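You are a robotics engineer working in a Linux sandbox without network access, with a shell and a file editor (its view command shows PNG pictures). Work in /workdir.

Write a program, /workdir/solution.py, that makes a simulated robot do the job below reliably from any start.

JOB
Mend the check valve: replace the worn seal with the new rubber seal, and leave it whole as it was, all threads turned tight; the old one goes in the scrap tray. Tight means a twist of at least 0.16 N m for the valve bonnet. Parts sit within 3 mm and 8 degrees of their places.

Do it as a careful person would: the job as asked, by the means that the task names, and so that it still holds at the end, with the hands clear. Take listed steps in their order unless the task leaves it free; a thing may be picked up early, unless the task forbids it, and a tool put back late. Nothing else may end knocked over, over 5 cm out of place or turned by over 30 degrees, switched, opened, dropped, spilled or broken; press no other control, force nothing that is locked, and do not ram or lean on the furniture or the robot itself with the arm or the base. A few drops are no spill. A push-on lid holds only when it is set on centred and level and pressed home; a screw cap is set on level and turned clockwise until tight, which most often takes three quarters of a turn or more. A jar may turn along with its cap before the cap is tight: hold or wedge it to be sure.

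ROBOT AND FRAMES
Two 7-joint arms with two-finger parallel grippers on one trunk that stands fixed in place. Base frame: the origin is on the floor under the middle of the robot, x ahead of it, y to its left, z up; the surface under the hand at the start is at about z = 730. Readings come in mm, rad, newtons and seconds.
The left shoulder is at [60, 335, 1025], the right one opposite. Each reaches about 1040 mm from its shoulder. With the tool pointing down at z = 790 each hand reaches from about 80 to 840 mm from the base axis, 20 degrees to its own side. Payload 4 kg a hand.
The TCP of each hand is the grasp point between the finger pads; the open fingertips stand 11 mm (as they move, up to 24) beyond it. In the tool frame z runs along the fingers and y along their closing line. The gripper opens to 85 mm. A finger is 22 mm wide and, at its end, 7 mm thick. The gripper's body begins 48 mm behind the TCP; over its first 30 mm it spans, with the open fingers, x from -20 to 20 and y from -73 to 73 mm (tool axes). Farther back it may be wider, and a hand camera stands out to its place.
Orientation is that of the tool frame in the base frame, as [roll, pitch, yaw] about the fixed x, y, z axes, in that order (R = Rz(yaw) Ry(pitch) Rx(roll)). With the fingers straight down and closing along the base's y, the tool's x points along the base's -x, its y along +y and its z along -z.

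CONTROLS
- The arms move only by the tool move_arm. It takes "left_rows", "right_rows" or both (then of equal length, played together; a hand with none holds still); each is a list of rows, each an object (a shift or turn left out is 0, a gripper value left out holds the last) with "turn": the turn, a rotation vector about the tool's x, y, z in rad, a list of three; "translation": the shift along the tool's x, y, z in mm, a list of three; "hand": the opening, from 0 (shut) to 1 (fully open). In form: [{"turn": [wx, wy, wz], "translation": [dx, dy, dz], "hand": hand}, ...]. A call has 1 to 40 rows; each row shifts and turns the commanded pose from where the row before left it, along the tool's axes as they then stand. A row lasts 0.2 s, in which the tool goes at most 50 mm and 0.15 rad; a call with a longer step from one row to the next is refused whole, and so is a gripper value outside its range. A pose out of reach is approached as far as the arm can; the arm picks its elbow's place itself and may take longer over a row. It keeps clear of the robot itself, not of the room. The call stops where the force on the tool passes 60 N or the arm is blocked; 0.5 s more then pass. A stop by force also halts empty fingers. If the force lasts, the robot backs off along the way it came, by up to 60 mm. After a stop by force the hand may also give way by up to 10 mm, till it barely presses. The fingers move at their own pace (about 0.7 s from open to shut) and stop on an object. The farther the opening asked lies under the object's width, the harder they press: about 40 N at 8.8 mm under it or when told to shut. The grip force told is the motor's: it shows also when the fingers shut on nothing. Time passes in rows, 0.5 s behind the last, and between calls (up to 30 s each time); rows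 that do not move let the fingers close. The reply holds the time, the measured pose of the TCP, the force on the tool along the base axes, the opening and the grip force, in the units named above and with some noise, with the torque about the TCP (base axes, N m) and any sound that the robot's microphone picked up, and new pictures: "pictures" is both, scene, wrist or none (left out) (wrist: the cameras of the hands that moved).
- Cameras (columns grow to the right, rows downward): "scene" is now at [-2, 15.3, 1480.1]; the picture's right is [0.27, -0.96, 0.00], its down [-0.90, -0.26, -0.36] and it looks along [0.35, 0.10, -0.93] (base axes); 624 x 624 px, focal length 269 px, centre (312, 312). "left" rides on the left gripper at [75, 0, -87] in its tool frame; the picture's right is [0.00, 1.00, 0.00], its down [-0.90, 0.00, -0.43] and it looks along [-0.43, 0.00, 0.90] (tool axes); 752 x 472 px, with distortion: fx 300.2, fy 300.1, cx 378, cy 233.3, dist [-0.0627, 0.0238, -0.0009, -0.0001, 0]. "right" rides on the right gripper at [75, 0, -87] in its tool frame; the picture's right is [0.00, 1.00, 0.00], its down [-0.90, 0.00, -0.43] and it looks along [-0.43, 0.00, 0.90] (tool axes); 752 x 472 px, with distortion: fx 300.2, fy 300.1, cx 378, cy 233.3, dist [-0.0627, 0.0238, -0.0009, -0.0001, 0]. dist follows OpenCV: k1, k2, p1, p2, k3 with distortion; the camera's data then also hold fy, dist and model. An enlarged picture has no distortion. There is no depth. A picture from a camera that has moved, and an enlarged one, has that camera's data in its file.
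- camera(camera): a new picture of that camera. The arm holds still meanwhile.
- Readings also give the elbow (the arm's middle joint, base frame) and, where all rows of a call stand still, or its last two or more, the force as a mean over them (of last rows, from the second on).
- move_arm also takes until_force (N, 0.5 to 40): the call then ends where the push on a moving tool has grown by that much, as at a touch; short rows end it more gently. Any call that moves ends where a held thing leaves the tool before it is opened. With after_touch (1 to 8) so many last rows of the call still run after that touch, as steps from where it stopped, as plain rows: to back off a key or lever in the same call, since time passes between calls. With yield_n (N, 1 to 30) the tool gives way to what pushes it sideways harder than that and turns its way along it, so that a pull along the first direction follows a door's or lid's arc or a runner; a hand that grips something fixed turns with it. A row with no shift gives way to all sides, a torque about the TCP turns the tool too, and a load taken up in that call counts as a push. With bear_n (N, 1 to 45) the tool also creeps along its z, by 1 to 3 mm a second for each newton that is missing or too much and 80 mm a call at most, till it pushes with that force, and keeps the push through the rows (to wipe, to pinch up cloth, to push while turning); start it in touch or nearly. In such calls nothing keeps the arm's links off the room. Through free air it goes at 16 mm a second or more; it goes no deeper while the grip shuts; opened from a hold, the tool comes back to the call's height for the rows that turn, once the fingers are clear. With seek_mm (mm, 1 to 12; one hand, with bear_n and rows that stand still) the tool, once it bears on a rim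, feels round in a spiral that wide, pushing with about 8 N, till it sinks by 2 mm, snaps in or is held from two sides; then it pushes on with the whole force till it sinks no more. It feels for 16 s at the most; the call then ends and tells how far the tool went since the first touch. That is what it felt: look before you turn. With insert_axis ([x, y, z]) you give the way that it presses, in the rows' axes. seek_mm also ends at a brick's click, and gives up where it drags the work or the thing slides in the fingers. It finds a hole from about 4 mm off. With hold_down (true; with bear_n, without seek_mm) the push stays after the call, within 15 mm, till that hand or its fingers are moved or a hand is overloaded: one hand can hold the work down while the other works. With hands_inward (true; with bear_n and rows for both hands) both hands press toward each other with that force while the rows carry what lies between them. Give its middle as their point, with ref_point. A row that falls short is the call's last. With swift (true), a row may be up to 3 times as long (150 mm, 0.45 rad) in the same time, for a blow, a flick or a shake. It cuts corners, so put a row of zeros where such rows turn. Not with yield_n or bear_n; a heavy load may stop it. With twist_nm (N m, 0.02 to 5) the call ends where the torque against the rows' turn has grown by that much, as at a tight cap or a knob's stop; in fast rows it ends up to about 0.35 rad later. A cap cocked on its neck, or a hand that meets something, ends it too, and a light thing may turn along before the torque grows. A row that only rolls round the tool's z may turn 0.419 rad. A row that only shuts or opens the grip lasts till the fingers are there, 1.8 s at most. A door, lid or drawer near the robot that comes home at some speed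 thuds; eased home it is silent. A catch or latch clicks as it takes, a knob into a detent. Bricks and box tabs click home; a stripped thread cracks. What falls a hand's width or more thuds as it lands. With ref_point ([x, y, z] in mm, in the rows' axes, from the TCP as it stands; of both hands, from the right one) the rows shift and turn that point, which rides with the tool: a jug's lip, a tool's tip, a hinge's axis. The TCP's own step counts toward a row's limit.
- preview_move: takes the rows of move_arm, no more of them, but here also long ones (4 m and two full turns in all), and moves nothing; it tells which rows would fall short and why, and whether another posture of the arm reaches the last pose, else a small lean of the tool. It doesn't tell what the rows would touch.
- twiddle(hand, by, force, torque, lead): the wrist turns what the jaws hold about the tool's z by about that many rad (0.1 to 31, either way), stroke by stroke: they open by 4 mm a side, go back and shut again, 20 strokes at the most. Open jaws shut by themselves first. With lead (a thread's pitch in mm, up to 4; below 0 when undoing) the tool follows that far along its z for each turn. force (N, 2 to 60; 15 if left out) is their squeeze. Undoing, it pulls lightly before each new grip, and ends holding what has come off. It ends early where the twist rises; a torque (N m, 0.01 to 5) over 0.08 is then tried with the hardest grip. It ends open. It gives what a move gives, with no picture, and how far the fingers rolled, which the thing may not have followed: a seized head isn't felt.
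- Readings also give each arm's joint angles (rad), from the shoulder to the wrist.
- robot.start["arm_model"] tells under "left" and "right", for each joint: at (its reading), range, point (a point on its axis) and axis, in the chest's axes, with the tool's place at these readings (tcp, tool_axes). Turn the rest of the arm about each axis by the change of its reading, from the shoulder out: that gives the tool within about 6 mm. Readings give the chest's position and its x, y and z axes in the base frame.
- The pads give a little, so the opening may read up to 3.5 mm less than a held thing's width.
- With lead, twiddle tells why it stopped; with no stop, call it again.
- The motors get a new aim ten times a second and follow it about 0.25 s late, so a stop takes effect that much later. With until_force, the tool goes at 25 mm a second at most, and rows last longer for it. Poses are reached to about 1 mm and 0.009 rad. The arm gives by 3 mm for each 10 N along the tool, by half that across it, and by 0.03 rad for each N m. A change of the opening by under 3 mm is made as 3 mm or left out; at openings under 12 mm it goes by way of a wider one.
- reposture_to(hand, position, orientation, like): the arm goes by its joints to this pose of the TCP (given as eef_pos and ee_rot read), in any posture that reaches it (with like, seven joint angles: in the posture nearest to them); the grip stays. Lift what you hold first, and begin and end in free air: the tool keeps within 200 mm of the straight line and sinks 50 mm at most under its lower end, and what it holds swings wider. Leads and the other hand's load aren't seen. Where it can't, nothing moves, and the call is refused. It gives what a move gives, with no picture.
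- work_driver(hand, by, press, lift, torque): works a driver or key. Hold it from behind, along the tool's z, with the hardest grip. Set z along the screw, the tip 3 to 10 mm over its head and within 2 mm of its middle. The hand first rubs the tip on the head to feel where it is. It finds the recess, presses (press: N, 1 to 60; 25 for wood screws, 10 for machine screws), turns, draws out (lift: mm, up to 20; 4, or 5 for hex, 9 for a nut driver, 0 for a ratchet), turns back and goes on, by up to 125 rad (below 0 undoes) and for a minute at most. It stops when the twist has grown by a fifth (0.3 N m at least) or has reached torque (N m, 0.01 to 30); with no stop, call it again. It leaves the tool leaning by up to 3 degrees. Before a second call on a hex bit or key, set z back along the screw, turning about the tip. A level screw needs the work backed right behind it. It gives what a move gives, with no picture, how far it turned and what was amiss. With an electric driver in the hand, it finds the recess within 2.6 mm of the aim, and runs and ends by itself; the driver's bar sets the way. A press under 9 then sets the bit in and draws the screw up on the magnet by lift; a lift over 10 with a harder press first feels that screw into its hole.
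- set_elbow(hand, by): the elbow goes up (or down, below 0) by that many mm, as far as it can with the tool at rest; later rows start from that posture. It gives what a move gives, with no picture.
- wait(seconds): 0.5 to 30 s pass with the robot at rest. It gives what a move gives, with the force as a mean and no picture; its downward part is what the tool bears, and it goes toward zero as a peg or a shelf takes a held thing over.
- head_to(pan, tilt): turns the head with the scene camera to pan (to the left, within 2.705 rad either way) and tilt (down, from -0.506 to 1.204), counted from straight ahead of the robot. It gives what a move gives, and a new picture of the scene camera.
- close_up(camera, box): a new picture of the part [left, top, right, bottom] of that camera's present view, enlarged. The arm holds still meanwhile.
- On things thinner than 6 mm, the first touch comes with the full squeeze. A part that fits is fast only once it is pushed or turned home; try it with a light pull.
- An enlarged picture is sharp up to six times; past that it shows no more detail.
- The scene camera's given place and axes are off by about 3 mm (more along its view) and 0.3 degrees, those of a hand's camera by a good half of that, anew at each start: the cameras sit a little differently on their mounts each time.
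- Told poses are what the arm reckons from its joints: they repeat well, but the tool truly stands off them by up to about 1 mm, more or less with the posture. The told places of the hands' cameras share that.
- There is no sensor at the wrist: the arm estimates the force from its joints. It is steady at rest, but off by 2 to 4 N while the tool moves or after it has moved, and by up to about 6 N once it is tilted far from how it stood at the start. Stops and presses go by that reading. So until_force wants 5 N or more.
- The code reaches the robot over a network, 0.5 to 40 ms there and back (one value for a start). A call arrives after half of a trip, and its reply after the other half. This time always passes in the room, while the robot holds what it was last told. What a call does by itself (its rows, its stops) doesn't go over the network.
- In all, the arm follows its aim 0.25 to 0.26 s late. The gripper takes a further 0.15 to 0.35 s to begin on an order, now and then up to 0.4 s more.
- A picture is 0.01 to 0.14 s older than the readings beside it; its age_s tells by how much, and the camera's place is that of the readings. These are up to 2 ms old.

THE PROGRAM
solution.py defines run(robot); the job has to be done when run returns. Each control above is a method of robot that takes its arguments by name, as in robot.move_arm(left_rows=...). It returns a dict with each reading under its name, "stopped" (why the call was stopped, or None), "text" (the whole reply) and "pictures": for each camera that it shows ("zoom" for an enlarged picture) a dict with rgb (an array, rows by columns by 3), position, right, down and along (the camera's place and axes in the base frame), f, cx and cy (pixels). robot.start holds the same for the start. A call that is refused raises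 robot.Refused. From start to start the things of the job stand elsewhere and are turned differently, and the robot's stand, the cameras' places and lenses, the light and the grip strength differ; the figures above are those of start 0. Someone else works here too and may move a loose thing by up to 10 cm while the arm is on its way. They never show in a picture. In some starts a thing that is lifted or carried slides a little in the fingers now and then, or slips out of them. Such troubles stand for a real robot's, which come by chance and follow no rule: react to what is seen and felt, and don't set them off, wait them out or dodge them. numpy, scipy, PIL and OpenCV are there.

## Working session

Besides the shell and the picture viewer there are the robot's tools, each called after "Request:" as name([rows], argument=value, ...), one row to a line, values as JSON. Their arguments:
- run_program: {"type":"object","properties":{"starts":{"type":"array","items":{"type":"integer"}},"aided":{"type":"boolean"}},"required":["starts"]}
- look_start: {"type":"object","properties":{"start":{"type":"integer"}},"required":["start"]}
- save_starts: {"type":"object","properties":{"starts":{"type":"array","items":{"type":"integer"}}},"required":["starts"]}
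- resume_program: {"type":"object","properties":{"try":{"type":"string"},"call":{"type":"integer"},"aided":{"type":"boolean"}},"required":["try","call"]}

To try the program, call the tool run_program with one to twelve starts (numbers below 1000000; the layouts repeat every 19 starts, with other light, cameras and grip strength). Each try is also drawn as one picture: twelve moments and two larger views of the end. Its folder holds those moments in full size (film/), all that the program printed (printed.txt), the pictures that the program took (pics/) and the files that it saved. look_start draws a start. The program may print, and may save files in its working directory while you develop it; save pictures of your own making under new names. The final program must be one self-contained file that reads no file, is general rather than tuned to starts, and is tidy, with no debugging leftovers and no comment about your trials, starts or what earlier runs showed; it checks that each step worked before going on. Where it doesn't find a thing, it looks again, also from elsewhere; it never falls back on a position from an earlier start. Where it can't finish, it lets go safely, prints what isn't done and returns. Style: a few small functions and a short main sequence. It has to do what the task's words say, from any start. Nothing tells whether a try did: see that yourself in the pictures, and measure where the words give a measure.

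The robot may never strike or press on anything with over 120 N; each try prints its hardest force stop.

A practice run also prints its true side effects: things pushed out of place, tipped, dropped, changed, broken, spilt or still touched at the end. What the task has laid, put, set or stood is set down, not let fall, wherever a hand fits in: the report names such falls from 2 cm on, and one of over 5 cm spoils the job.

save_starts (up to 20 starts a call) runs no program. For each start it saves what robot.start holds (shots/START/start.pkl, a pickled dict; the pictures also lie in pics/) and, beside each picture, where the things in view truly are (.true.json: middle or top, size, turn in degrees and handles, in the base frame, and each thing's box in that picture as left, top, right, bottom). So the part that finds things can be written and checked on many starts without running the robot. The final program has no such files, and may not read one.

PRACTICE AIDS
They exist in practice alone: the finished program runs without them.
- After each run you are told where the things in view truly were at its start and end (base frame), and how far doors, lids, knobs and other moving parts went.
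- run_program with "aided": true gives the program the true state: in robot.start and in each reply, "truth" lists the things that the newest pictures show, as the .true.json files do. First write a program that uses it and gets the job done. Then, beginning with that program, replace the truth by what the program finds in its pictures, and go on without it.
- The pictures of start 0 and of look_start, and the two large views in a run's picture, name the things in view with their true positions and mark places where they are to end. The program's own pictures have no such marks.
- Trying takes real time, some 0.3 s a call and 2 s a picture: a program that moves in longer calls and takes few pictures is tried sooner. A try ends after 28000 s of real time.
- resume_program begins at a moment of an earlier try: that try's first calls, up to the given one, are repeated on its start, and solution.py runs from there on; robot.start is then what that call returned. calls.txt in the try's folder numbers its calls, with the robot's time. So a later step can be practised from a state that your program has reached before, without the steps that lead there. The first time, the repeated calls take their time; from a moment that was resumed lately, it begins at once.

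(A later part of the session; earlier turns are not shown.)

```bash
cd /workdir; ls; ls dev runs; cat dev/p1.py
```

```text
__pycache__
dev
pics
runs
shots
solution.py
start0
dev:
cam.py
e1.py
e10.py
e11.py
e12.py
e13.py
e14.py
e2.py
e3.py
e4.py
e5.py
e6.py
e7.py
e8.py
e9.py
lib0.py
lib1.py
p1.py
sheet.py
spy.py

runs:
002_start1
003_start1
004_start1
005_start1
006_start1
007_start1
008_start1
009_start1
010_start1
011_start1
012_start1
013_start1
014_start7
015_start7
016_start7
017_start0
017_start13
017_start6
018_start10
018_start11
018_start12
018_start13
018_start14
018_start16
018_start2
018_start3
018_start4
018_start5
018_start8
018_start9
import numpy as np
from scipy.spatial.transform import Rotation

TABLE, SEAT = 730.0, 798.0
TRAVEL = 905.0
PITCH = 2.3
STROKE = 4.2


def upright(yaw=0.0, tilt=0.0):
    return Rotation.from_euler("xz", [tilt, yaw]).as_matrix() @ np.diag([-1.0, 1.0, -1.0])


def at(xy, z):
    return np.array([xy[0], xy[1], z], float)


class Setback(Exception):
    pass


class Hand:
    def __init__(self, robot, side):
        self.robot, self.side, self.yaw, self.loaded = robot, side, 0.0, False
        self.aim, self.axes = np.zeros(3), np.eye(3)
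        self.note(robot.start)

    def note(self, reply, trust=1.0):
        side = self.side
        self.reply = reply
        self.pos = np.array(reply[side + "_eef_pos"], float)
        self.rot = Rotation.from_euler("xyz", reply[side + "_ee_rot"]).as_matrix()
        self.width, self.squeeze = reply[side + "_width"], reply[side + "_finger_force"]
        self.aim = self.aim + trust * (self.pos - self.aim)
        lag = Rotation.from_matrix(self.axes.T @ self.rot).as_rotvec()
        self.axes = self.axes @ Rotation.from_rotvec(trust * lag).as_matrix()
        self.yaw += (np.arctan2(-self.rot[1, 0], -self.rot[0, 0]) - self.yaw + np.pi) % (2 * np.pi) - np.pi
        return reply["stopped"] or ""

    def play(self, rows, **options):
        reply = self.robot.move_arm(**{self.side + "_rows": rows}, **options)
        for row in rows:
            self.aim = self.aim + self.axes @ row.get("translation", np.zeros(3))
            self.axes = self.axes @ Rotation.from_rotvec(row.get("turn", np.zeros(3))).as_matrix()
        return self.note(reply, 1.0 if reply["stopped"] or "bear_n" in options else 0.2)

    def rows(self, point, axes, step):
        turn = Rotation.from_matrix(self.axes.T @ axes).as_rotvec()
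        count = int(np.ceil(max(np.linalg.norm(point - self.aim) / step, np.linalg.norm(turn) / 0.14, 1)))
        return [{"translation": ((self.axes @ Rotation.from_rotvec(turn * i / count).as_matrix()).T
                                 @ (point - self.aim) / count).tolist(),
                 "turn": (turn / count).tolist()} for i in range(count)]

    def go(self, point, yaw=None, tilt=0.0, step=45.0, opening=None, **options):
        yaw = self.yaw if yaw is None else yaw
        if abs(yaw - self.yaw) > 1.2:
            self.roll(yaw - self.yaw)
        while True:
            rows = self.rows(point, upright(yaw, tilt), step)
            if opening:
                rows[0]["hand"] = opening / 85
            stop = self.play(rows[:40], **options)
            if self.loaded and "left the tool" in stop:
                stop = self.play([{}] * 2)
                self.check()
                continue
            self.check()
            if stop or len(rows) <= 40:
                return stop

    def check(self):
        if self.loaded and self.squeeze < 2:
            self.loaded = False
            raise Setback("the part slipped out")

    def roll(self, by, lead=0.0, step=0.41, **options):
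        count = int(np.ceil(abs(by) / step))
        self.yaw += by / 2
        return self.play([{"turn": [0, 0, -by / count], "translation": [0, 0, -lead * by / count / (2 * np.pi)]}] * count, **options)

    def grip(self, mm):
        self.loaded = False
        self.play([{"hand": mm / 85}])

    def hold(self, mm):
        self.grip(mm)
        self.loaded = True
        self.check()

    def wide(self):
        return self.robot.camera(camera=self.side)

    def zoom(self, point, radius):
        d = self.rot.T @ (point - self.pos) - [75, 0, -87.0]
        z = d @ [-0.43, 0, 0.903]
        half = np.clip(300 * radius / z, 40, 230)
        u = np.clip(378 + 300 * d[1] / z, half, 752 - half)
        v = np.clip(233 + 300 * (d @ [-0.903, 0, -0.43]) / z, half, 472 - half)
        return self.robot.close_up(camera=self.side, box=[int(u - half), int(v - half), int(u + half), int(v + half)])


def true(name):
    t = SPY.T[name]
    return at(t["centre"], t["foot_top_z"][0])


def clearance(xy, yaw, things):
    side, front = upright(yaw)[:2, 1], upright(yaw)[:2, 0]
    gaps = [20.0]
    for p, r, top in things:
        for k in np.linspace(-1, 1, 9):
            reach = 60 if top > 770 else 35
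            gaps.append(np.linalg.norm(xy + side * k * reach - p[:2]) - r - 15)
        if top > 800:
            gaps.append(np.linalg.norm(xy + front * 75 - p[:2]) - r - 30)
    return min(gaps)


def things(but):
    out = [(VALVE, 30, 835), (VALVE, 46, 745)]
    for name, r in (("valve bonnet", 30), ("valve disc", 19), ("rubber seal", 21)):
        if name != but and name in SPY.T:
            out.append((true(name), r, SPY.T[name]["foot_top_z"][1]))
    for dy in (-15, 15):
        out.append((true("scrap tray") + [0, dy, 0], 56, 758))
    return out


def free_spot(but):
    best = None
    for dx in range(-130, -40, 10):
        for dy in range(-200, 200, 10):
            p = VALVE[:2] + [dx, dy]
            if p[0] < 310: continue
            gap = min(np.linalg.norm(p - q[:2]) - r for q, r, _ in things(but))
            score = min(gap, 95) - 0.1 * np.hypot(dx, dy)
            if best is None or score > best[0]: best = (score, p)
    return best[1]


def pick(hand, name, opening, ask, height, hover):
    for attempt in range(3):
        hand.go(at(true(name), TRAVEL), 0.0, opening=opening)
        hand.wide()
        xy = true(name)[:2]
        yaw = max(np.arange(-1.6, 1.01, 0.2), key=lambda y: clearance(xy, y, things(name)) - 2 * abs(y))
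        hand.go(at(xy, TRAVEL), yaw)
        hand.go(at(xy, hover))
        hand.zoom(at(xy, hover - 60), 50)
        if np.linalg.norm(true(name)[:2] - xy) > 5:
            print("MOVED", name); hand.go(at(xy, TRAVEL)); continue
        xy = true(name)[:2]
        hand.go(at(xy, TABLE + height + 12), step=25)
        hand.go(at(xy, TABLE + height), step=5, until_force=12)
        try:
            hand.hold(ask)
        except Setback:
            print("MISSED", name); hand.grip(opening); hand.go(at(xy, TRAVEL)); continue
        return hand.pos[:2] - xy
    raise Setback("cannot pick " + name)


def set_down(hand, xy, z, opening):
    hand.go(at(xy, hand.aim[2]), 0.0, step=30)
    hand.go(at(xy, z + 18), step=30)
    hand.go(at(xy, z - 6), step=3, until_force=8)
    hand.grip(opening)
    hand.go(at(xy, TRAVEL))
    hand.wide()


def unscrew(hand):
    z = 831.0
    for stroke in range(9):
        hand.go(at(VALVE, z))
        hand.hold(45)
        hand.roll(STROKE, lead=PITCH)
        z += PITCH * STROKE / (2 * np.pi)
        if stroke >= 4 and not hand.go(at(VALVE, z + 8), step=4, until_force=12):
            return
        hand.grip(70)
        hand.roll(-STROKE - hand.yaw)
    raise Setback("bonnet stays on")


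def screw(hand):
    z = 837.0
    for stroke in range(9):
        hand.roll(-hand.yaw) if abs(hand.yaw) > 0.1 else None
        hand.go(at(VALVE, z))
        hand.hold(45)
        stop = hand.roll(-STROKE, lead=PITCH, twist_nm=0.35) if stroke else hand.roll(-STROKE, bear_n=6, twist_nm=0.35)
        z -= PITCH * STROKE / (2 * np.pi)
        hand.grip(70)
        if stop:
            break
    hand.roll(-1.5 - hand.yaw)
    hand.go(at(VALVE, 831))
    hand.note(hand.robot.twiddle(hand="right", by=2.0, force=40, torque=0.38, lead=PITCH))


def run(robot):
    global VALVE
    left, hand = Hand(robot, "left"), Hand(robot, "right")
    left.go(np.array([300, 540, 1120.0]), 0.0)
    if robot.start["right_joint angles"][6] < 0:
        hand.note(robot.reposture_to(hand="right", position=[430, -50, 1080], orientation=[np.pi, 0, np.pi], like=[0.3, 0.4, -0.5, 1.45, 0.2, 1.35, 2.3]))
    hand.go(np.array([430, -50, 1080.0]), 0.0)
    hand.wide()
    VALVE = true("valve bonnet")
    hand.go(at(VALVE, TRAVEL))
    for k in range(3):
        if k: hand.roll(-STROKE / 2)
        hand.zoom(at(VALVE, 865), 36)
    print("== unscrew")
    unscrew(hand)
    hand.go(at(VALVE, 912), step=20)
    hand.wide()
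    print("== park bonnet")
    set_down(hand, free_spot("valve bonnet"), 776, 85)
    print("== disc")
    hand.go(at(VALVE, 885), opening=52)
    hand.zoom(at(VALVE, 820), 40)
    hand.go(at(VALVE, 845), step=25)
    hand.go(at(VALVE, 832), step=5, until_force=12)
    hand.hold(28)
    hand.zoom(hand.pos - [0, 0, 10], 35)
    hand.go(at(VALVE, 885), step=12)
    hand.zoom(hand.pos - [0, 0, 10], 35)
    set_down(hand, free_spot("valve disc"), 754, 52)
    print("== worn")
    for attempt in range(4):
        hand.go(at(VALVE, 885), 0.0, opening=56)
        hand.zoom(at(VALVE, 810), 40)
        xy = true("worn seal")[:2]
        hand.go(at(xy, 835), step=25)
        hand.go(at(xy, 822), step=5, until_force=12)
        try:
            hand.hold(29)
            for z, tilt in ((823, 0), (823, 0.7), (863, 0.7), (863, 0)):
                hand.go(at(VALVE, z) - 19.5 * upright(0, tilt)[:, 2], 0.0, tilt, step=20)
            break
        except Setback as e:
            print("SETBACK", e)
    hand.zoom(hand.pos - [0, 0, 20], 35)
    hand.go(at(true("scrap tray"), TRAVEL), step=30)
    hand.wide()
    set_down(hand, true("scrap tray"), 759, 48)
    print("== new")
    off = pick(hand, "rubber seal", 56, 29, 24.5, 800)
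    yaw = hand.yaw
    hand.go(at(hand.aim, 885), step=30)
    hand.zoom(hand.pos - [0, 0, 20], 35)
    off = upright()[:2, 0] * (off @ upright(yaw)[:2, 0])
    hand.go(at(VALVE[:2] + off, 885), 0.0, step=30)
    hand.zoom(hand.pos - [0, 0, 30], 45)
    hand.go(at(VALVE[:2] + off, 835), step=15)
    hand.go(at(VALVE[:2] + off, 816), step=3, until_force=10)
    hand.grip(52)
    hand.go(at(VALVE, 885), step=25)
    hand.zoom(at(VALVE, 810), 40)
    print("== disc back")
    hand.go(at(VALVE, TRAVEL))
    off = pick(hand, "valve disc", 52, 28, 24.5, 810)
    yaw = hand.yaw
    hand.go(at(hand.aim, 885), step=25)
    off = upright()[:2, 0] * (off @ upright(yaw)[:2, 0])
    hand.go(at(VALVE[:2] + off, 885), 0.0, step=25)
    hand.zoom(hand.pos - [0, 0, 20], 45)
    hand.go(at(VALVE[:2] + off, 870), step=10)
    hand.go(at(VALVE[:2] + off, 826), step=4, until_force=12)
    hand.grip(52)
    hand.go(at(VALVE, 885), step=25)
    hand.zoom(at(VALVE, 820), 40)
    print("== bonnet back")
    hand.go(at(VALVE, TRAVEL))
    off = pick(hand, "valve bonnet", 85, 45, 46, 850)
    yaw = hand.yaw
    hand.go(at(hand.aim, 912), step=30)
    off = upright()[:2, 0] * (off @ upright(yaw)[:2, 0])
    hand.go(at(VALVE[:2] + off, 912), 0.0, step=30)
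    hand.wide()
    hand.go(at(VALVE[:2] + off, 900), step=10)
    hand.go(at(VALVE[:2] + off, 830), step=5, until_force=10)
    hand.grip(75)
    hand.go(at(VALVE, 912))
    hand.zoom(at(VALVE, 872), 36)
    print("== screw")
    screw(hand)
    hand.go(at(VALVE, TRAVEL), opening=85)
    hand.zoom(at(VALVE, 865), 36)
    hand.go(at(VALVE[:2] - [40, 0], 1000), 0.0)
    hand.wide()
```

```bash
cd /workdir; cat dev/spy.py; cat dev/cam.py; cat dev/sheet.py; nproc; free -g
```

```text
class Spy:
    """Development only: logs every call and what truly moved."""
    def __init__(self, robot):
        self._r, self.start, self.Refused = robot, robot.start, robot.Refused
        self.T, self.n, self.shown = {}, 0, {}
        self._see(robot.start)
    def _see(self, r):
        for t in r.get("truth", []) or []:
            self.T[t["name"]] = t
    def __getattr__(self, name):
        f = getattr(self._r, name)
        def call(**kw):
            r = f(**kw); self.n += 1
            if name == "preview_move": return r
            self._see(r)
            opts = {k: v for k, v in kw.items() if not k.endswith("rows") and k not in ("camera", "hand", "like")}
            line = "  [%d] %s %s" % (self.n, name, opts or "")
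            if "right_eef_pos" in r and name not in ("camera", "close_up"):
                yaw = (r["right_ee_rot"][2]) % (2 * np.pi) - np.pi
                line += " t%.1f p%s yaw%.2f F%s Tz%.2f w%.1f/%.1f j7 %.2f" % (r["time"], r["right_eef_pos"], yaw, r["right_force"], r["right_wrist_torque"][2], r["right_width"], r["right_finger_force"], r["right_joint angles"][6])
            extra = [l for l in r["text"].split("\n") if not l.startswith(("left", "right", "time", "chest", "head"))]
            print(line, " | ".join(extra)[:230] if name not in ("camera", "close_up") else "")
            for t in r.get("truth", []) or []:
                if "centre" not in t or not any(k in t["name"] for k in ("seal", "valve", "tray")): continue
                key = (tuple(t["centre"]), t["tilt"], t["yaw"] if "bonnet" in t["name"] else 0)
                if self.shown.get(t["name"]) != key:
                    self.shown[t["name"]] = key
                    rel = ""
                    if "right_eef_pos" in r:
                        d = np.array(t["centre"]) - r["right_eef_pos"]
                        if np.linalg.norm(d) < 45: rel = "rel %s" % d.round(1)
                    print("        ~", t["name"], t["centre"], "yaw", t["yaw"], "tilt", t["tilt"], t["foot_top_z"], rel)
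            return r
        return call


_run = run
def run(robot):
    global SPY
    SPY = Spy(robot)
    _run(SPY)
import json, numpy as np, cv2
from PIL import Image
def load(path):
    c = json.load(open(path.replace(".png", ".json")))
    for k in ("position", "right", "down", "along", "dist"):
        if k in c: c[k] = np.array(c[k], float)
    c["rgb"] = np.array(Image.open(path).convert("RGB"))
    return c
def proj(c, P):
    d = np.asarray(P, float) - c["position"]
    z = d @ c["along"]; x = d @ c["right"] / z; y = d @ c["down"] / z
    if "dist" in c:
        k1, k2, p1, p2, k3 = c["dist"]; r2 = x*x + y*y; g = 1 + r2*(k1 + r2*(k2 + r2*k3))
        x, y = x*g + 2*p1*x*y + p2*(r2 + 2*x*x), y*g + p1*(r2 + 2*y*y) + 2*p2*x*y
    return np.stack([c["cx"] + c["f"]*x, c["cy"] + c.get("fy", c["f"])*y], -1)
def top(c, xy, z, half, res):
    g = np.arange(-half, half + 1e-6, res)
    Y, X = np.meshgrid(g + xy[1], g + xy[0])
    uv = proj(c, np.stack([X, Y, np.full_like(X, z)], -1)).astype(np.float32)
    return cv2.remap(c["rgb"], uv[..., 0], uv[..., 1], cv2.INTER_LINEAR)
def side(c, xy, z0, z1, half, res):
    Y, Z = np.meshgrid(np.arange(-half, half + 1e-6, res) + xy[1], np.arange(z1, z0, -res))
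    uv = proj(c, np.stack([np.full_like(Y, xy[0]), Y, Z], -1)).astype(np.float32)
    return cv2.remap(c["rgb"], uv[..., 0], uv[..., 1], cv2.INTER_LINEAR)
def rings(im, half, res, radii):
    im = im.copy(); c = int(round(half/res))
    for r in radii: cv2.circle(im, (c*16, c*16), int(r/res*16), (255, 0, 255) if r % 10 == 0 else (0, 255, 255), 1, cv2.LINE_AA, 4)
    return im
import sys
from PIL import Image, ImageDraw
out, cols, h = sys.argv[1], int(sys.argv[2]), int(sys.argv[3])
fs = sys.argv[4:]
ims = [Image.open(f).convert("RGB") for f in fs]
ims = [im.resize((int(im.width*h/im.height), h), Image.LANCZOS) if im.height != h else im for im in ims]
w = max(im.width for im in ims)
W = Image.new("RGB", (w*cols, h*((len(ims)+cols-1)//cols)))
for i, im in enumerate(ims):
    ImageDraw.Draw(im).text((3, 3), "/".join(fs[i].split("/")[-3:]).replace("/pics", ""), fill=(255, 255, 0))
    W.paste(im, ((i % cols)*w, (i//cols)*h))
W.save(out)
2
               total        used        free      shared  buff/cache   available
Mem:               3           0           3           0           0           3
Swap:              0           0           0
```

```bash
cd /workdir; ls runs/017_start0 runs/017_start0/pics; cat runs/017_start0/printed.txt | cut -c1-220 | head -150
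```

```text
runs/017_start0:
calls.txt
film
film.png
pics
printed.txt
solution.py

runs/017_start0/pics:
000_left.json
000_left.png
000_right.json
000_right.png
000_scene.json
000_scene.png
004_right.json
004_right.png
006_zoom.json
006_zoom.png
008_zoom.json
008_zoom.png
011_zoom.json
011_zoom.png
045_right.json
045_right.png
052_right.json
052_right.png
055_zoom.json
055_zoom.png
059_zoom.json
059_zoom.png
062_zoom.json
062_zoom.png
069_right.json
069_right.png
071_zoom.json
071_zoom.png
081_zoom.json
081_zoom.png
083_right.json
083_right.png
091_right.json
091_right.png
093_right.json
093_right.png
096_zoom.json
096_zoom.png
102_zoom.json
102_zoom.png
105_zoom.json
105_zoom.png
110_zoom.json
110_zoom.png
114_right.json
114_right.png
117_zoom.json
117_zoom.png
124_zoom.json
124_zoom.png
130_zoom.json
130_zoom.png
133_right.json
133_right.png
136_zoom.json
136_zoom.png
143_right.json
143_right.png
149_zoom.json
149_zoom.png
184_zoom.json
184_zoom.png
187_right.json
187_right.png
  [1] move_arm  t4.8 p[372.8, -51.1, 1047.9] yaw-0.00 F[0.5, 0.2, 0.4] Tz-0.02 w85.1/0.0 j7 2.36 
        ~ rubber seal [379.0, -45.0, 734.0] yaw 57.0 tilt 0 [730.0, 739.0] 
        ~ valve spring [410.0, 50.0, 830.0] yaw -90.0 tilt 0 [816.0, 844.0] 
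        ~ valve bonnet [410.0, 50.0, 827.0] yaw -90.0 tilt 0 [786.0, 867.0] 
        ~ check valve leaflet [597.0, 119.0, 863.0] yaw -86.0 tilt 0 [730.0, 995.0] 
        ~ scrap tray [400.0, 250.0, 744.0] yaw -90.0 tilt 0 [730.0, 758.0] 
  [2] move_arm  t5.7 p[430.2, -49.9, 1080.7] yaw-0.00 F[-0.3, 0.0, 0.6] Tz-0.04 w85.1/0.1 j7 2.44 
  [3] camera  
  [4] move_arm  t7.2 p[409.5, 50.5, 904.6] yaw-0.00 F[0.6, -0.4, 0.7] Tz0.01 w85.1/0.6 j7 2.22 
  [5] close_up {'box': [303, 187, 450, 334]} 
  [6] move_arm  t9.4 p[409.4, 50.4, 905.0] yaw-2.10 F[0.5, -0.3, -0.1] Tz0.05 w85.1/0.1 j7 0.95 
  [7] close_up {'box': [306, 186, 453, 333]} 
  [8] move_arm  t11.9 p[409.7, 50.0, 904.9] yaw2.08 F[0.6, 0.2, 1.3] Tz0.12 w85.1/0.1 j7 -1.02 
  [9] close_up {'box': [304, 186, 451, 333]} 
== unscrew
  [10] move_arm  t13.1 p[409.9, 49.5, 830.5] yaw2.08 F[-0.2, -0.3, 0.3] Tz0.05 w85.1/0.0 j7 -0.97 
  [11] move_arm  t14.4 p[410.1, 49.5, 830.7] yaw2.08 F[0.8, -0.1, 0.6] Tz0.18 w58.1/40.1 j7 -0.97 
  [12] move_arm  t17.9 p[409.2, 49.9, 832.3] yaw0.00 F[-3.8, 1.3, -2.5] Tz-0.07 w57.7/40.2 j7 1.50 
        ~ valve bonnet [410.0, 50.0, 828.0] yaw 146.0 tilt 0 [788.0, 869.0] rel [ 0.8  0.1 -4.3]
  [13] move_arm  t19.4 p[409.3, 49.8, 832.4] yaw0.00 F[0.3, -0.2, 0.5] Tz-0.01 w69.9/0.0 j7 1.50 
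        ~ valve bonnet [410.0, 50.0, 828.0] yaw 147.0 tilt 0 [788.0, 869.0] rel [ 0.7  0.2 -4.4]
  [14] move_arm  t23.1 p[410.2, 50.1, 832.1] yaw2.08 F[0.5, 0.4, 0.9] Tz0.13 w69.9/0.0 j7 -1.17 
  [15] move_arm  t23.8 p[410.4, 49.8, 832.0] yaw2.07 F[0.4, -0.3, 0.2] Tz0.06 w69.9/0.1 j7 -1.17 
  [16] move_arm  t24.9 p[410.1, 49.6, 832.0] yaw2.07 F[-2.0, -1.5, 2.9] Tz0.04 w58.5/39.7 j7 -1.17 
  [17] move_arm  t28.6 p[410.0, 50.0, 833.4] yaw-0.00 F[-2.4, -1.4, 0.5] Tz-0.09 w58.5/39.3 j7 1.66 
        ~ valve bonnet [410.0, 50.0, 830.0] yaw 28.0 tilt 0 [789.0, 870.0] rel [ 0.   0.  -3.4]
  [18] move_arm  t29.7 p[410.2, 50.0, 833.5] yaw-0.01 F[0.6, -0.9, 0.0] Tz-0.04 w69.9/0.0 j7 1.65 
  [19] move_arm  t33.6 p[410.3, 50.0, 833.3] yaw2.08 F[0.4, 0.1, 0.5] Tz0.15 w69.6/0.1 j7 -1.20 
  [20] move_arm  t34.3 p[410.4, 49.8, 833.2] yaw2.09 F[0.6, 0.4, 0.7] Tz0.13 w69.6/0.0 j7 -1.20 
  [21] move_arm  t35.4 p[410.2, 49.7, 833.6] yaw2.08 F[-0.6, -0.7, 2.2] Tz0.08 w58.5/39.7 j7 -1.21 
  [22] move_arm  t39.1 p[410.0, 50.0, 835.0] yaw0.00 F[-0.2, 0.3, -1.5] Tz0.06 w58.5/39.5 j7 1.61 
        ~ valve bonnet [410.0, 50.0, 831.0] yaw -91.0 tilt 0 [791.0, 872.0] rel [ 0.  0. -4.]
  [23] move_arm  t40.3 p[410.4, 50.1, 835.5] yaw0.00 F[1.5, -0.2, 0.5] Tz0.00 w69.9/0.2 j7 1.62 
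  [24] move_arm  t44.0 p[411.1, 49.8, 835.1] yaw2.07 F[0.6, -0.7, 0.1] Tz-0.02 w69.9/0.1 j7 -1.17 
  [25] move_arm  t44.7 p[410.3, 50.2, 835.6] yaw2.07 F[0.7, 0.2, 1.9] Tz-0.12 w69.9/0.0 j7 -1.18 
  [26] move_arm  t45.8 p[410.4, 49.4, 835.2] yaw2.07 F[2.1, 0.1, 0.2] Tz0.00 w58.1/39.4 j7 -1.18 
  [27] move_arm  t49.5 p[409.7, 49.9, 836.8] yaw-0.01 F[-0.7, 0.4, -1.3] Tz0.03 w57.7/39.8 j7 1.56 
        ~ valve bonnet [410.0, 50.0, 833.0] yaw 147.0 tilt 0 [792.0, 873.0] rel [ 0.3  0.1 -3.8]
  [28] move_arm  t50.8 p[409.7, 49.9, 836.9] yaw-0.01 F[0.5, 0.2, 0.5] Tz-0.01 w70.3/0.0 j7 1.56 
  [29] move_arm  t54.5 p[410.6, 49.5, 837.3] yaw2.08 F[0.8, -0.2, 0.6] Tz0.09 w70.3/0.2 j7 -1.21 
  [30] move_arm  t55.2 p[410.1, 49.6, 836.6] yaw2.08 F[-0.3, 0.5, 0.7] Tz0.18 w70.3/0.0 j7 -1.21 
  [31] move_arm  t56.5 p[410.0, 50.2, 836.0] yaw2.08 F[0.1, 0.3, 3.0] Tz0.13 w58.5/40.1 j7 -1.22 
  [32] move_arm  t60.2 p[410.3, 49.8, 836.6] yaw-0.00 F[0.4, 0.4, -1.2] Tz0.08 w58.1/39.9 j7 1.61 
        ~ valve bonnet [410.0, 50.0, 834.0] yaw 29.0 tilt 0 [793.0, 874.0] rel [-0.3  0.2 -2.6]
  [33] move_arm {'until_force': 12} t61.4 p[410.4, 49.9, 846.3] yaw-0.01 F[0.2, -0.2, -3.1] Tz-0.16 w58.1/39.7 j7 1.62 
        ~ valve bonnet [410.0, 50.0, 843.0] yaw 28.0 tilt 0 [803.0, 884.0] rel [-0.4  0.1 -3.3]
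  [34] move_arm  t62.7 p[409.4, 50.4, 911.7] yaw-0.01 F[-0.1, 0.0, -3.3] Tz-0.01 w58.1/39.8 j7 1.68 
        ~ valve bonnet [409.0, 51.0, 909.0] yaw 28.0 tilt 0 [868.0, 949.0] rel [-0.4  0.6 -2.7]
  [35] camera  
        ~ valve disc [410.0, 50.0, 816.0] yaw -90.0 tilt 0 [807.0, 825.0] 
        ~ worn seal [410.0, 50.0, 802.0] yaw -90.0 tilt 0 [798.0, 807.0] 
== park bonnet
  [36] move_arm  t64.8 p[309.7, -140.7, 912.2] yaw-0.00 F[1.7, -0.3, -1.9] Tz-0.12 w58.1/39.7 j7 1.63 
        ~ valve bonnet [309.0, -140.0, 909.0] yaw 28.0 tilt 0 [868.0, 950.0] rel [-0.7  0.7 -3.2]
  [37] move_arm  t66.2 p[309.6, -140.1, 793.4] yaw-0.00 F[0.8, 0.3, -2.2] Tz0.05 w58.1/40.0 j7 1.35 
        ~ valve bonnet [309.0, -140.0, 790.0] yaw 29.0 tilt 0 [750.0, 831.0] rel [-0.6  0.1 -3.4]
  [38] move_arm {'until_force': 8} t68.5 p[310.2, -139.9, 773.9] yaw-0.00 F[1.0, -0.8, -1.2] Tz0.10 w58.1/39.6 j7 1.29 stopped in row 8 (right hand): the force on the tool changed by as much as was asked; the commanded p
        ~ valve bonnet [310.0, -140.0, 770.0] yaw 29.0 tilt 0 [730.0, 811.0] rel [-0.2 -0.1 -3.9]
  [39] move_arm  t69.8 p[310.3, -139.9, 773.9] yaw-0.00 F[1.2, -0.5, 1.5] Tz0.10 w84.7/0.1 j7 1.29 
  [40] move_arm  t71.0 p[310.1, -140.2, 905.1] yaw-0.00 F[1.9, -0.6, 0.8] Tz0.02 w84.7/0.0 j7 1.64 
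  [41] camera  
== disc
  [42] move_arm  t73.2 p[409.5, 50.8, 885.0] yaw-0.00 F[0.7, 0.1, -0.2] Tz0.03 w52.2/0.0 j7 1.66 
  [43] close_up {'box': [305, 167, 447, 308]} 
  [44] move_arm  t74.2 p[410.0, 50.1, 844.5] yaw-0.01 F[1.7, -1.6, 1.3] Tz0.09 w52.2/0.0 j7 1.63 
  [45] move_arm {'until_force': 12} t75.3 p[409.5, 50.1, 831.6] yaw-0.00 F[0.9, -0.4, 0.6] Tz0.19 w52.2/0.0 j7 1.62 
  [46] move_arm  t77.4 p[409.5, 50.1, 831.7] yaw-0.00 F[0.7, -0.2, 1.3] Tz0.14 w38.1/36.2 j7 1.62 
        ~ worn seal [410.0, 50.0, 803.0] yaw -90.0 tilt 0 [798.0, 807.0] rel [  0.5  -0.1 -28.7]
  [47] close_up {'box': [290, 210, 465, 385]} 
  [48] move_arm  t79.0 p[409.7, 49.8, 884.1] yaw-0.00 F[0.0, -0.3, -0.5] Tz-0.08 w38.1/35.5 j7 1.67 
        ~ valve disc [410.0, 50.0, 869.0] yaw -90.0 tilt 0 [859.0, 878.0] rel [  0.3   0.2 -15.1]
        ~ valve spring [410.0, 50.0, 883.0] yaw -90.0 tilt 0 [869.0, 897.0] rel [ 0.3  0.2 -1.1]
        ~ worn seal [410.0, 50.0, 802.0] yaw -90.0 tilt 0 [798.0, 807.0] 
  [49] close_up {'box': [290, 210, 465, 385]} 
  [50] move_arm  t80.7 p[310.1, 130.0, 883.9] yaw0.00 F[0.0, -0.8, 0.9] Tz0.03 w37.7/34.7 j7 1.45 
        ~ valve disc [311.0, 130.0, 868.0] yaw -82.0 tilt 0 [859.0, 877.0] rel [  0.9   0.  -15.9]
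        ~ valve spring [311.0, 130.0, 882.0] yaw -76.0 tilt 0 [868.0, 896.0] rel [ 0.9  0.  -1.9]
  [51] move_arm  t82.0 p[309.4, 129.8, 770.7] yaw0.00 F[-0.1, -1.0, 0.8] Tz0.10 w37.7/34.5 j7 1.34 
        ~ valve disc [310.0, 130.0, 755.0] yaw -82.0 tilt 1 [746.0, 764.0] rel [  0.6   0.2 -15.7]
        ~ valve spring [310.0, 130.0, 769.0] yaw -76.0 tilt 1 [755.0, 783.0] rel [ 0.6  0.2 -1.7]
  [52] move_arm {'until_force': 8} t84.2 p[309.4, 130.3, 754.5] yaw0.00 F[0.0, -0.9, 1.3] Tz0.08 w37.7/34.2 j7 1.33 stopped in row 8 (right hand): the force on the tool changed by as much as was asked; the commanded pose
        ~ valve disc [310.0, 130.0, 739.0] yaw -82.0 tilt 0 [730.0, 748.0] rel [  0.6  -0.3 -15.5]
        ~ valve spring [310.0, 130.0, 753.0] yaw -76.0 tilt 0 [739.0, 767.0] rel [ 0.6 -0.3 -1.5]
  [53] move_arm  t85.5 p[310.5, 130.1, 754.5] yaw0.00 F[0.1, -0.2, 0.9] Tz0.04 w52.5/0.1 j7 1.33 
        ~ valve disc [311.0, 130.0, 739.0] yaw -82.0 tilt 0 [730.0, 748.0] rel [  0.5  -0.1 -15.5]
        ~ valve spring [311.0, 130.0, 753.0] yaw -76.0 tilt 0 [739.0, 767.0] rel [ 0.5 -0.1 -1.5]
  [54] move_arm  t87.0 p[310.8, 129.6, 905.3] yaw0.00 F[1.1, 0.4, 0.7] Tz-0.03 w52.5/0.1 j7 1.47 
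  [55] camera  
== worn
  [56] move_arm  t88.1 p[410.8, 49.9, 884.4] yaw0.01 F[-0.7, -0.4, 1.2] Tz0.06 w56.2/0.1 j7 1.69 
  [57] close_up {'box': [310, 162, 445, 297]} 
  [58] move_arm  t89.1 p[409.6, 49.6, 834.4] yaw0.01 F[1.4, -0.5, 0.9] Tz0.10 w56.2/0.1 j7 1.63 
  [59] move_arm {'until_force': 12} t90.2 p[410.7, 49.7, 821.9] yaw0.01 F[1.6, -0.2, 1.2] Tz0.09 w56.2/0.0 j7 1.62 
  [60] move_arm  t91.3 p[410.7, 49.6, 821.9] yaw0.01 F[1.0, -0.5, 1.1] Tz0.08 w42.2/39.4 j7 1.62 
        ~ worn seal [410.0, 50.0, 803.0] yaw -90.0 tilt 0 [798.0, 807.0] rel [ -0.7   0.4 -18.9]
  [61] move_arm  t92.3 p[410.3, 49.5, 842.4] yaw0.01 F[-0.9, -0.6, 1.1] Tz0.05 w42.2/40.0 j7 1.64 
        ~ worn seal [410.0, 50.0, 823.0] yaw -90.0 tilt 0 [819.0, 828.0] rel [ -0.3   0.5 -19.4]
  [62] move_arm  t93.8 p[410.0, 37.2, 837.8] yaw-0.00 F[-0.8, -1.6, 1.9] Tz0.07 w42.2/39.7 j7 1.59 
        ~ worn seal [410.0, 50.0, 823.0] yaw -91.0 tilt 40 [806.0, 840.0] rel [  0.   12.8 -14.8]
  [63] move_arm  t95.5 p[409.8, 37.5, 877.6] yaw0.00 F[-0.2, -1.4, 2.2] Tz-0.02 w30.3/5.5 j7 1.67 
        ~ worn seal [409.0, 52.0, 860.0] yaw -90.0 tilt 36 [844.0, 876.0] rel [ -0.8  14.5 -17.6]
  [64] move_arm  t97.3 p[410.6, 49.7, 883.0] yaw-0.00 F[0.6, -0.5, 0.0] Tz-0.03 w30.3/5.4 j7 1.67 
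        ~ worn seal [410.0, 49.0, 860.0] yaw -90.0 tilt 4 [854.0, 866.0] rel [ -0.6  -0.7 -23. ]
  [65] close_up {'box': [296, 202, 459, 365]} 
        ~ worn seal [410.0, 50.0, 860.0] yaw -90.0 tilt 4 [854.0, 866.0] 
  [66] move_arm  t99.2 p[399.9, 250.1, 904.8] yaw-0.00 F[0.0, -0.8, 0.2] Tz0.03 w30.3/5.5 j7 1.82 
        ~ worn seal [399.0, 250.0, 882.0] yaw -90.0 tilt 4 [876.0, 888.0] rel [ -0.9  -0.1 -22.8]
  [67] camera  
        ~ worn seal [399.0, 250.0, 881.0] yaw -90.0 tilt 4 [875.0, 887.0] 
  [68] move_arm  t100.0 p[400.0, 249.9, 905.2] yaw-0.00 F[0.3, -0.7, -0.1] Tz-0.01 w30.3/5.3 j7 1.82 
        ~ worn seal [399.0, 250.0, 882.0] yaw -90.0 tilt 4 [876.0, 888.0] rel [ -1.    0.1 -23.2]
  [69] move_arm  t101.6 p[400.1, 250.4, 776.3] yaw-0.00 F[0.9, -1.3, 1.0] Tz0.01 w30.3/5.2 j7 1.73 
        ~ worn seal [400.0, 250.0, 753.0] yaw -90.0 tilt 4 [747.0, 759.0] rel [ -0.1  -0.4 -23.3]
  [70] move_arm {'until_force': 8} t104.4 p[400.5, 251.3, 757.3] yaw-0.00 F[0.8, -0.9, 7.7] Tz0.11 w28.1/9.5 j7 1.72 
        ~ worn seal [400.0, 251.0, 738.0] yaw -91.0 tilt 0 [734.0, 743.0] rel [ -0.5  -0.3 -19.3]
  [71] move_arm  t105.9 p[400.5, 251.0, 757.2] yaw-0.00 F[0.6, -0.6, 0.8] Tz0.12 w48.5/0.0 j7 1.72 
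        ~ scrap tray [400.0, 251.0, 744.0] yaw -90.0 tilt 0 [730.0, 758.0] rel [ -0.5   0.  -13.2]
  [72] move_arm  t107.4 p[399.8, 250.1, 903.8] yaw-0.00 F[0.1, -1.6, 1.3] Tz-0.16 w48.5/0.0 j7 1.81 
  [73] camera  
== new
  [74] move_arm  t109.5 p[379.0, -45.6, 903.0] yaw-0.00 F[1.3, -0.9, 0.7] Tz-0.03 w56.2/0.0 j7 1.68 
  [75] camera  
  [76] move_arm  t111.7 p[379.1, -44.7, 903.2] yaw-1.00 F[0.5, -0.8, 0.8] Tz0.00 w56.2/0.1 j7 0.86 
  [77] move_arm  t113.0 p[379.2, -44.9, 798.2] yaw-1.00 F[0.6, -0.6, 0.9] Tz0.03 w56.2/0.1 j7 0.71 
  [78] close_up {'box': [286, 150, 469, 334]} 
  [79] move_arm  t114.1 p[378.5, -45.5, 765.2] yaw-1.00 F[-0.1, -0.7, 1.5] Tz0.12 w56.2/0.1 j7 0.66 
  [80] move_arm {'until_force': 12} t115.2 p[378.7, -45.1, 753.1] yaw-1.00 F[1.2, -1.2, 1.0] Tz0.10 w56.2/0.1 j7 0.64 
  [81] move_arm  t116.5 p[379.5, -44.6, 753.6] yaw-0.99 F[0.9, 1.2, 2.2] Tz0.08 w30.7/4.6 j7 0.65 
        ~ rubber seal [380.0, -45.0, 734.0] yaw 56.0 tilt 0 [730.0, 739.0] rel [  0.5  -0.4 -19.6]
  [82] move_arm  t118.0 p[378.5, -45.3, 885.0] yaw-1.00 F[0.6, -0.7, 0.2] Tz-0.08 w30.7/4.8 j7 0.83 
        ~ rubber seal [379.0, -46.0, 865.0] yaw 56.0 tilt 0 [860.0, 870.0] rel [  0.5  -0.7 -20. ]
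  [83] close_up {'box': [296, 201, 459, 364]} 
  [84] move_arm  t120.2 p[410.1, 50.1, 884.3] yaw0.00 F[0.5, -0.7, 0.5] Tz-0.05 w30.7/4.8 j7 1.68 
        ~ rubber seal [411.0, 50.0, 865.0] yaw 113.0 tilt 0 [860.0, 869.0] rel [  0.9  -0.1 -19.3]
  [85] close_up {'box': [279, 172, 475, 368]} 
  [86] move_arm  t121.5 p[409.2, 50.8, 834.2] yaw-0.00 F[0.0, -0.4, -0.2] Tz0.03 w40.0/34.9 j7 1.63 
        ~ rubber seal [410.0, 51.0, 815.0] yaw 113.0 tilt 0 [810.0, 820.0] rel [  0.8   0.2 -19.2]
  [87] move_arm {'until_force': 10} t123.8 p[409.6, 50.2, 821.2] yaw-0.00 F[-0.5, -0.3, -0.4] Tz0.17 w41.4/40.2 j7 1.62 stopped in row 7 (right hand): the force on the tool changed by as much as was asked; the commanded 
        ~ rubber seal [410.0, 50.0, 803.0] yaw 112.0 tilt 0 [798.0, 807.0] rel [  0.4  -0.2 -18.2]
  [88] move_arm  t124.9 p[409.7, 50.2, 821.2] yaw-0.00 F[-0.2, -0.2, -0.6] Tz0.17 w52.5/0.0 j7 1.62 
        ~ rubber seal [411.0, 50.0, 802.0] yaw 112.0 tilt 0 [798.0, 807.0] rel [  1.3  -0.2 -19.2]
  [89] move_arm  t126.2 p[410.2, 49.9, 885.2] yaw-0.00 F[0.0, -0.8, 0.9] Tz-0.09 w52.5/0.0 j7 1.69 
  [90] close_up {'box': [310, 161, 444, 296]} 
== disc back
  [91] move_arm  t126.9 p[410.9, 50.1, 905.8] yaw0.00 F[1.5, 0.8, 1.0] Tz-0.05 w52.5/0.0 j7 1.71 
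  [92] move_arm  t128.1 p[310.5, 130.6, 904.9] yaw0.00 F[0.7, 0.6, 1.6] Tz-0.07 w52.5/0.0 j7 1.48 
  [93] camera  
  [94] move_arm  t128.8 p[311.3, 129.9, 905.3] yaw0.00 F[0.8, -0.2, 1.8] Tz-0.07 w52.5/0.1 j7 1.49 
  [95] move_arm  t129.9 p[310.3, 129.8, 809.6] yaw0.00 F[0.1, -0.1, 0.7] Tz-0.07 w52.5/0.0 j7 1.40 
  [96] close_up {'box': [287, 152, 469, 333]} 
```

```bash
cd /workdir; python3 dev/sheet.py /tmp/a.png 3 400 runs/017_start0/pics/{004,045,052,069,083,091,093,114,133,143,187}_right.png runs/017_start0/pics/000_scene.png; python3 dev/sheet.py /tmp/b.png 5 380 runs/017_start0/pics/*_zoom.png; cat runs/017_start0/pics/004_right.json; echo; cat runs/017_start0/pics/006_zoom.json
```

```text
{"position": [355.5, -50.6, 1169.0], "right": [0.0008, 1.0, -0.0003], "down": [0.9042, -0.0006, 0.4271], "along": [0.4271, -0.0006, -0.9042], "f": 300.2, "cx": 378.0, "cy": 233.3, "fy": 300.1, "dist": [-0.0627, 0.0238, -0.0009, -0.0001, 0], "model": "radial", "age_s": 0.024}
{"position": [334.5, 50.3, 992.8], "right": [0.0006, 1.0, -0.0032], "down": [0.9033, 0.0009, 0.4289], "along": [0.4289, -0.0032, -0.9033], "f": 954.2, "cx": 380.6, "cy": 147.7, "age_s": 0.038}
```

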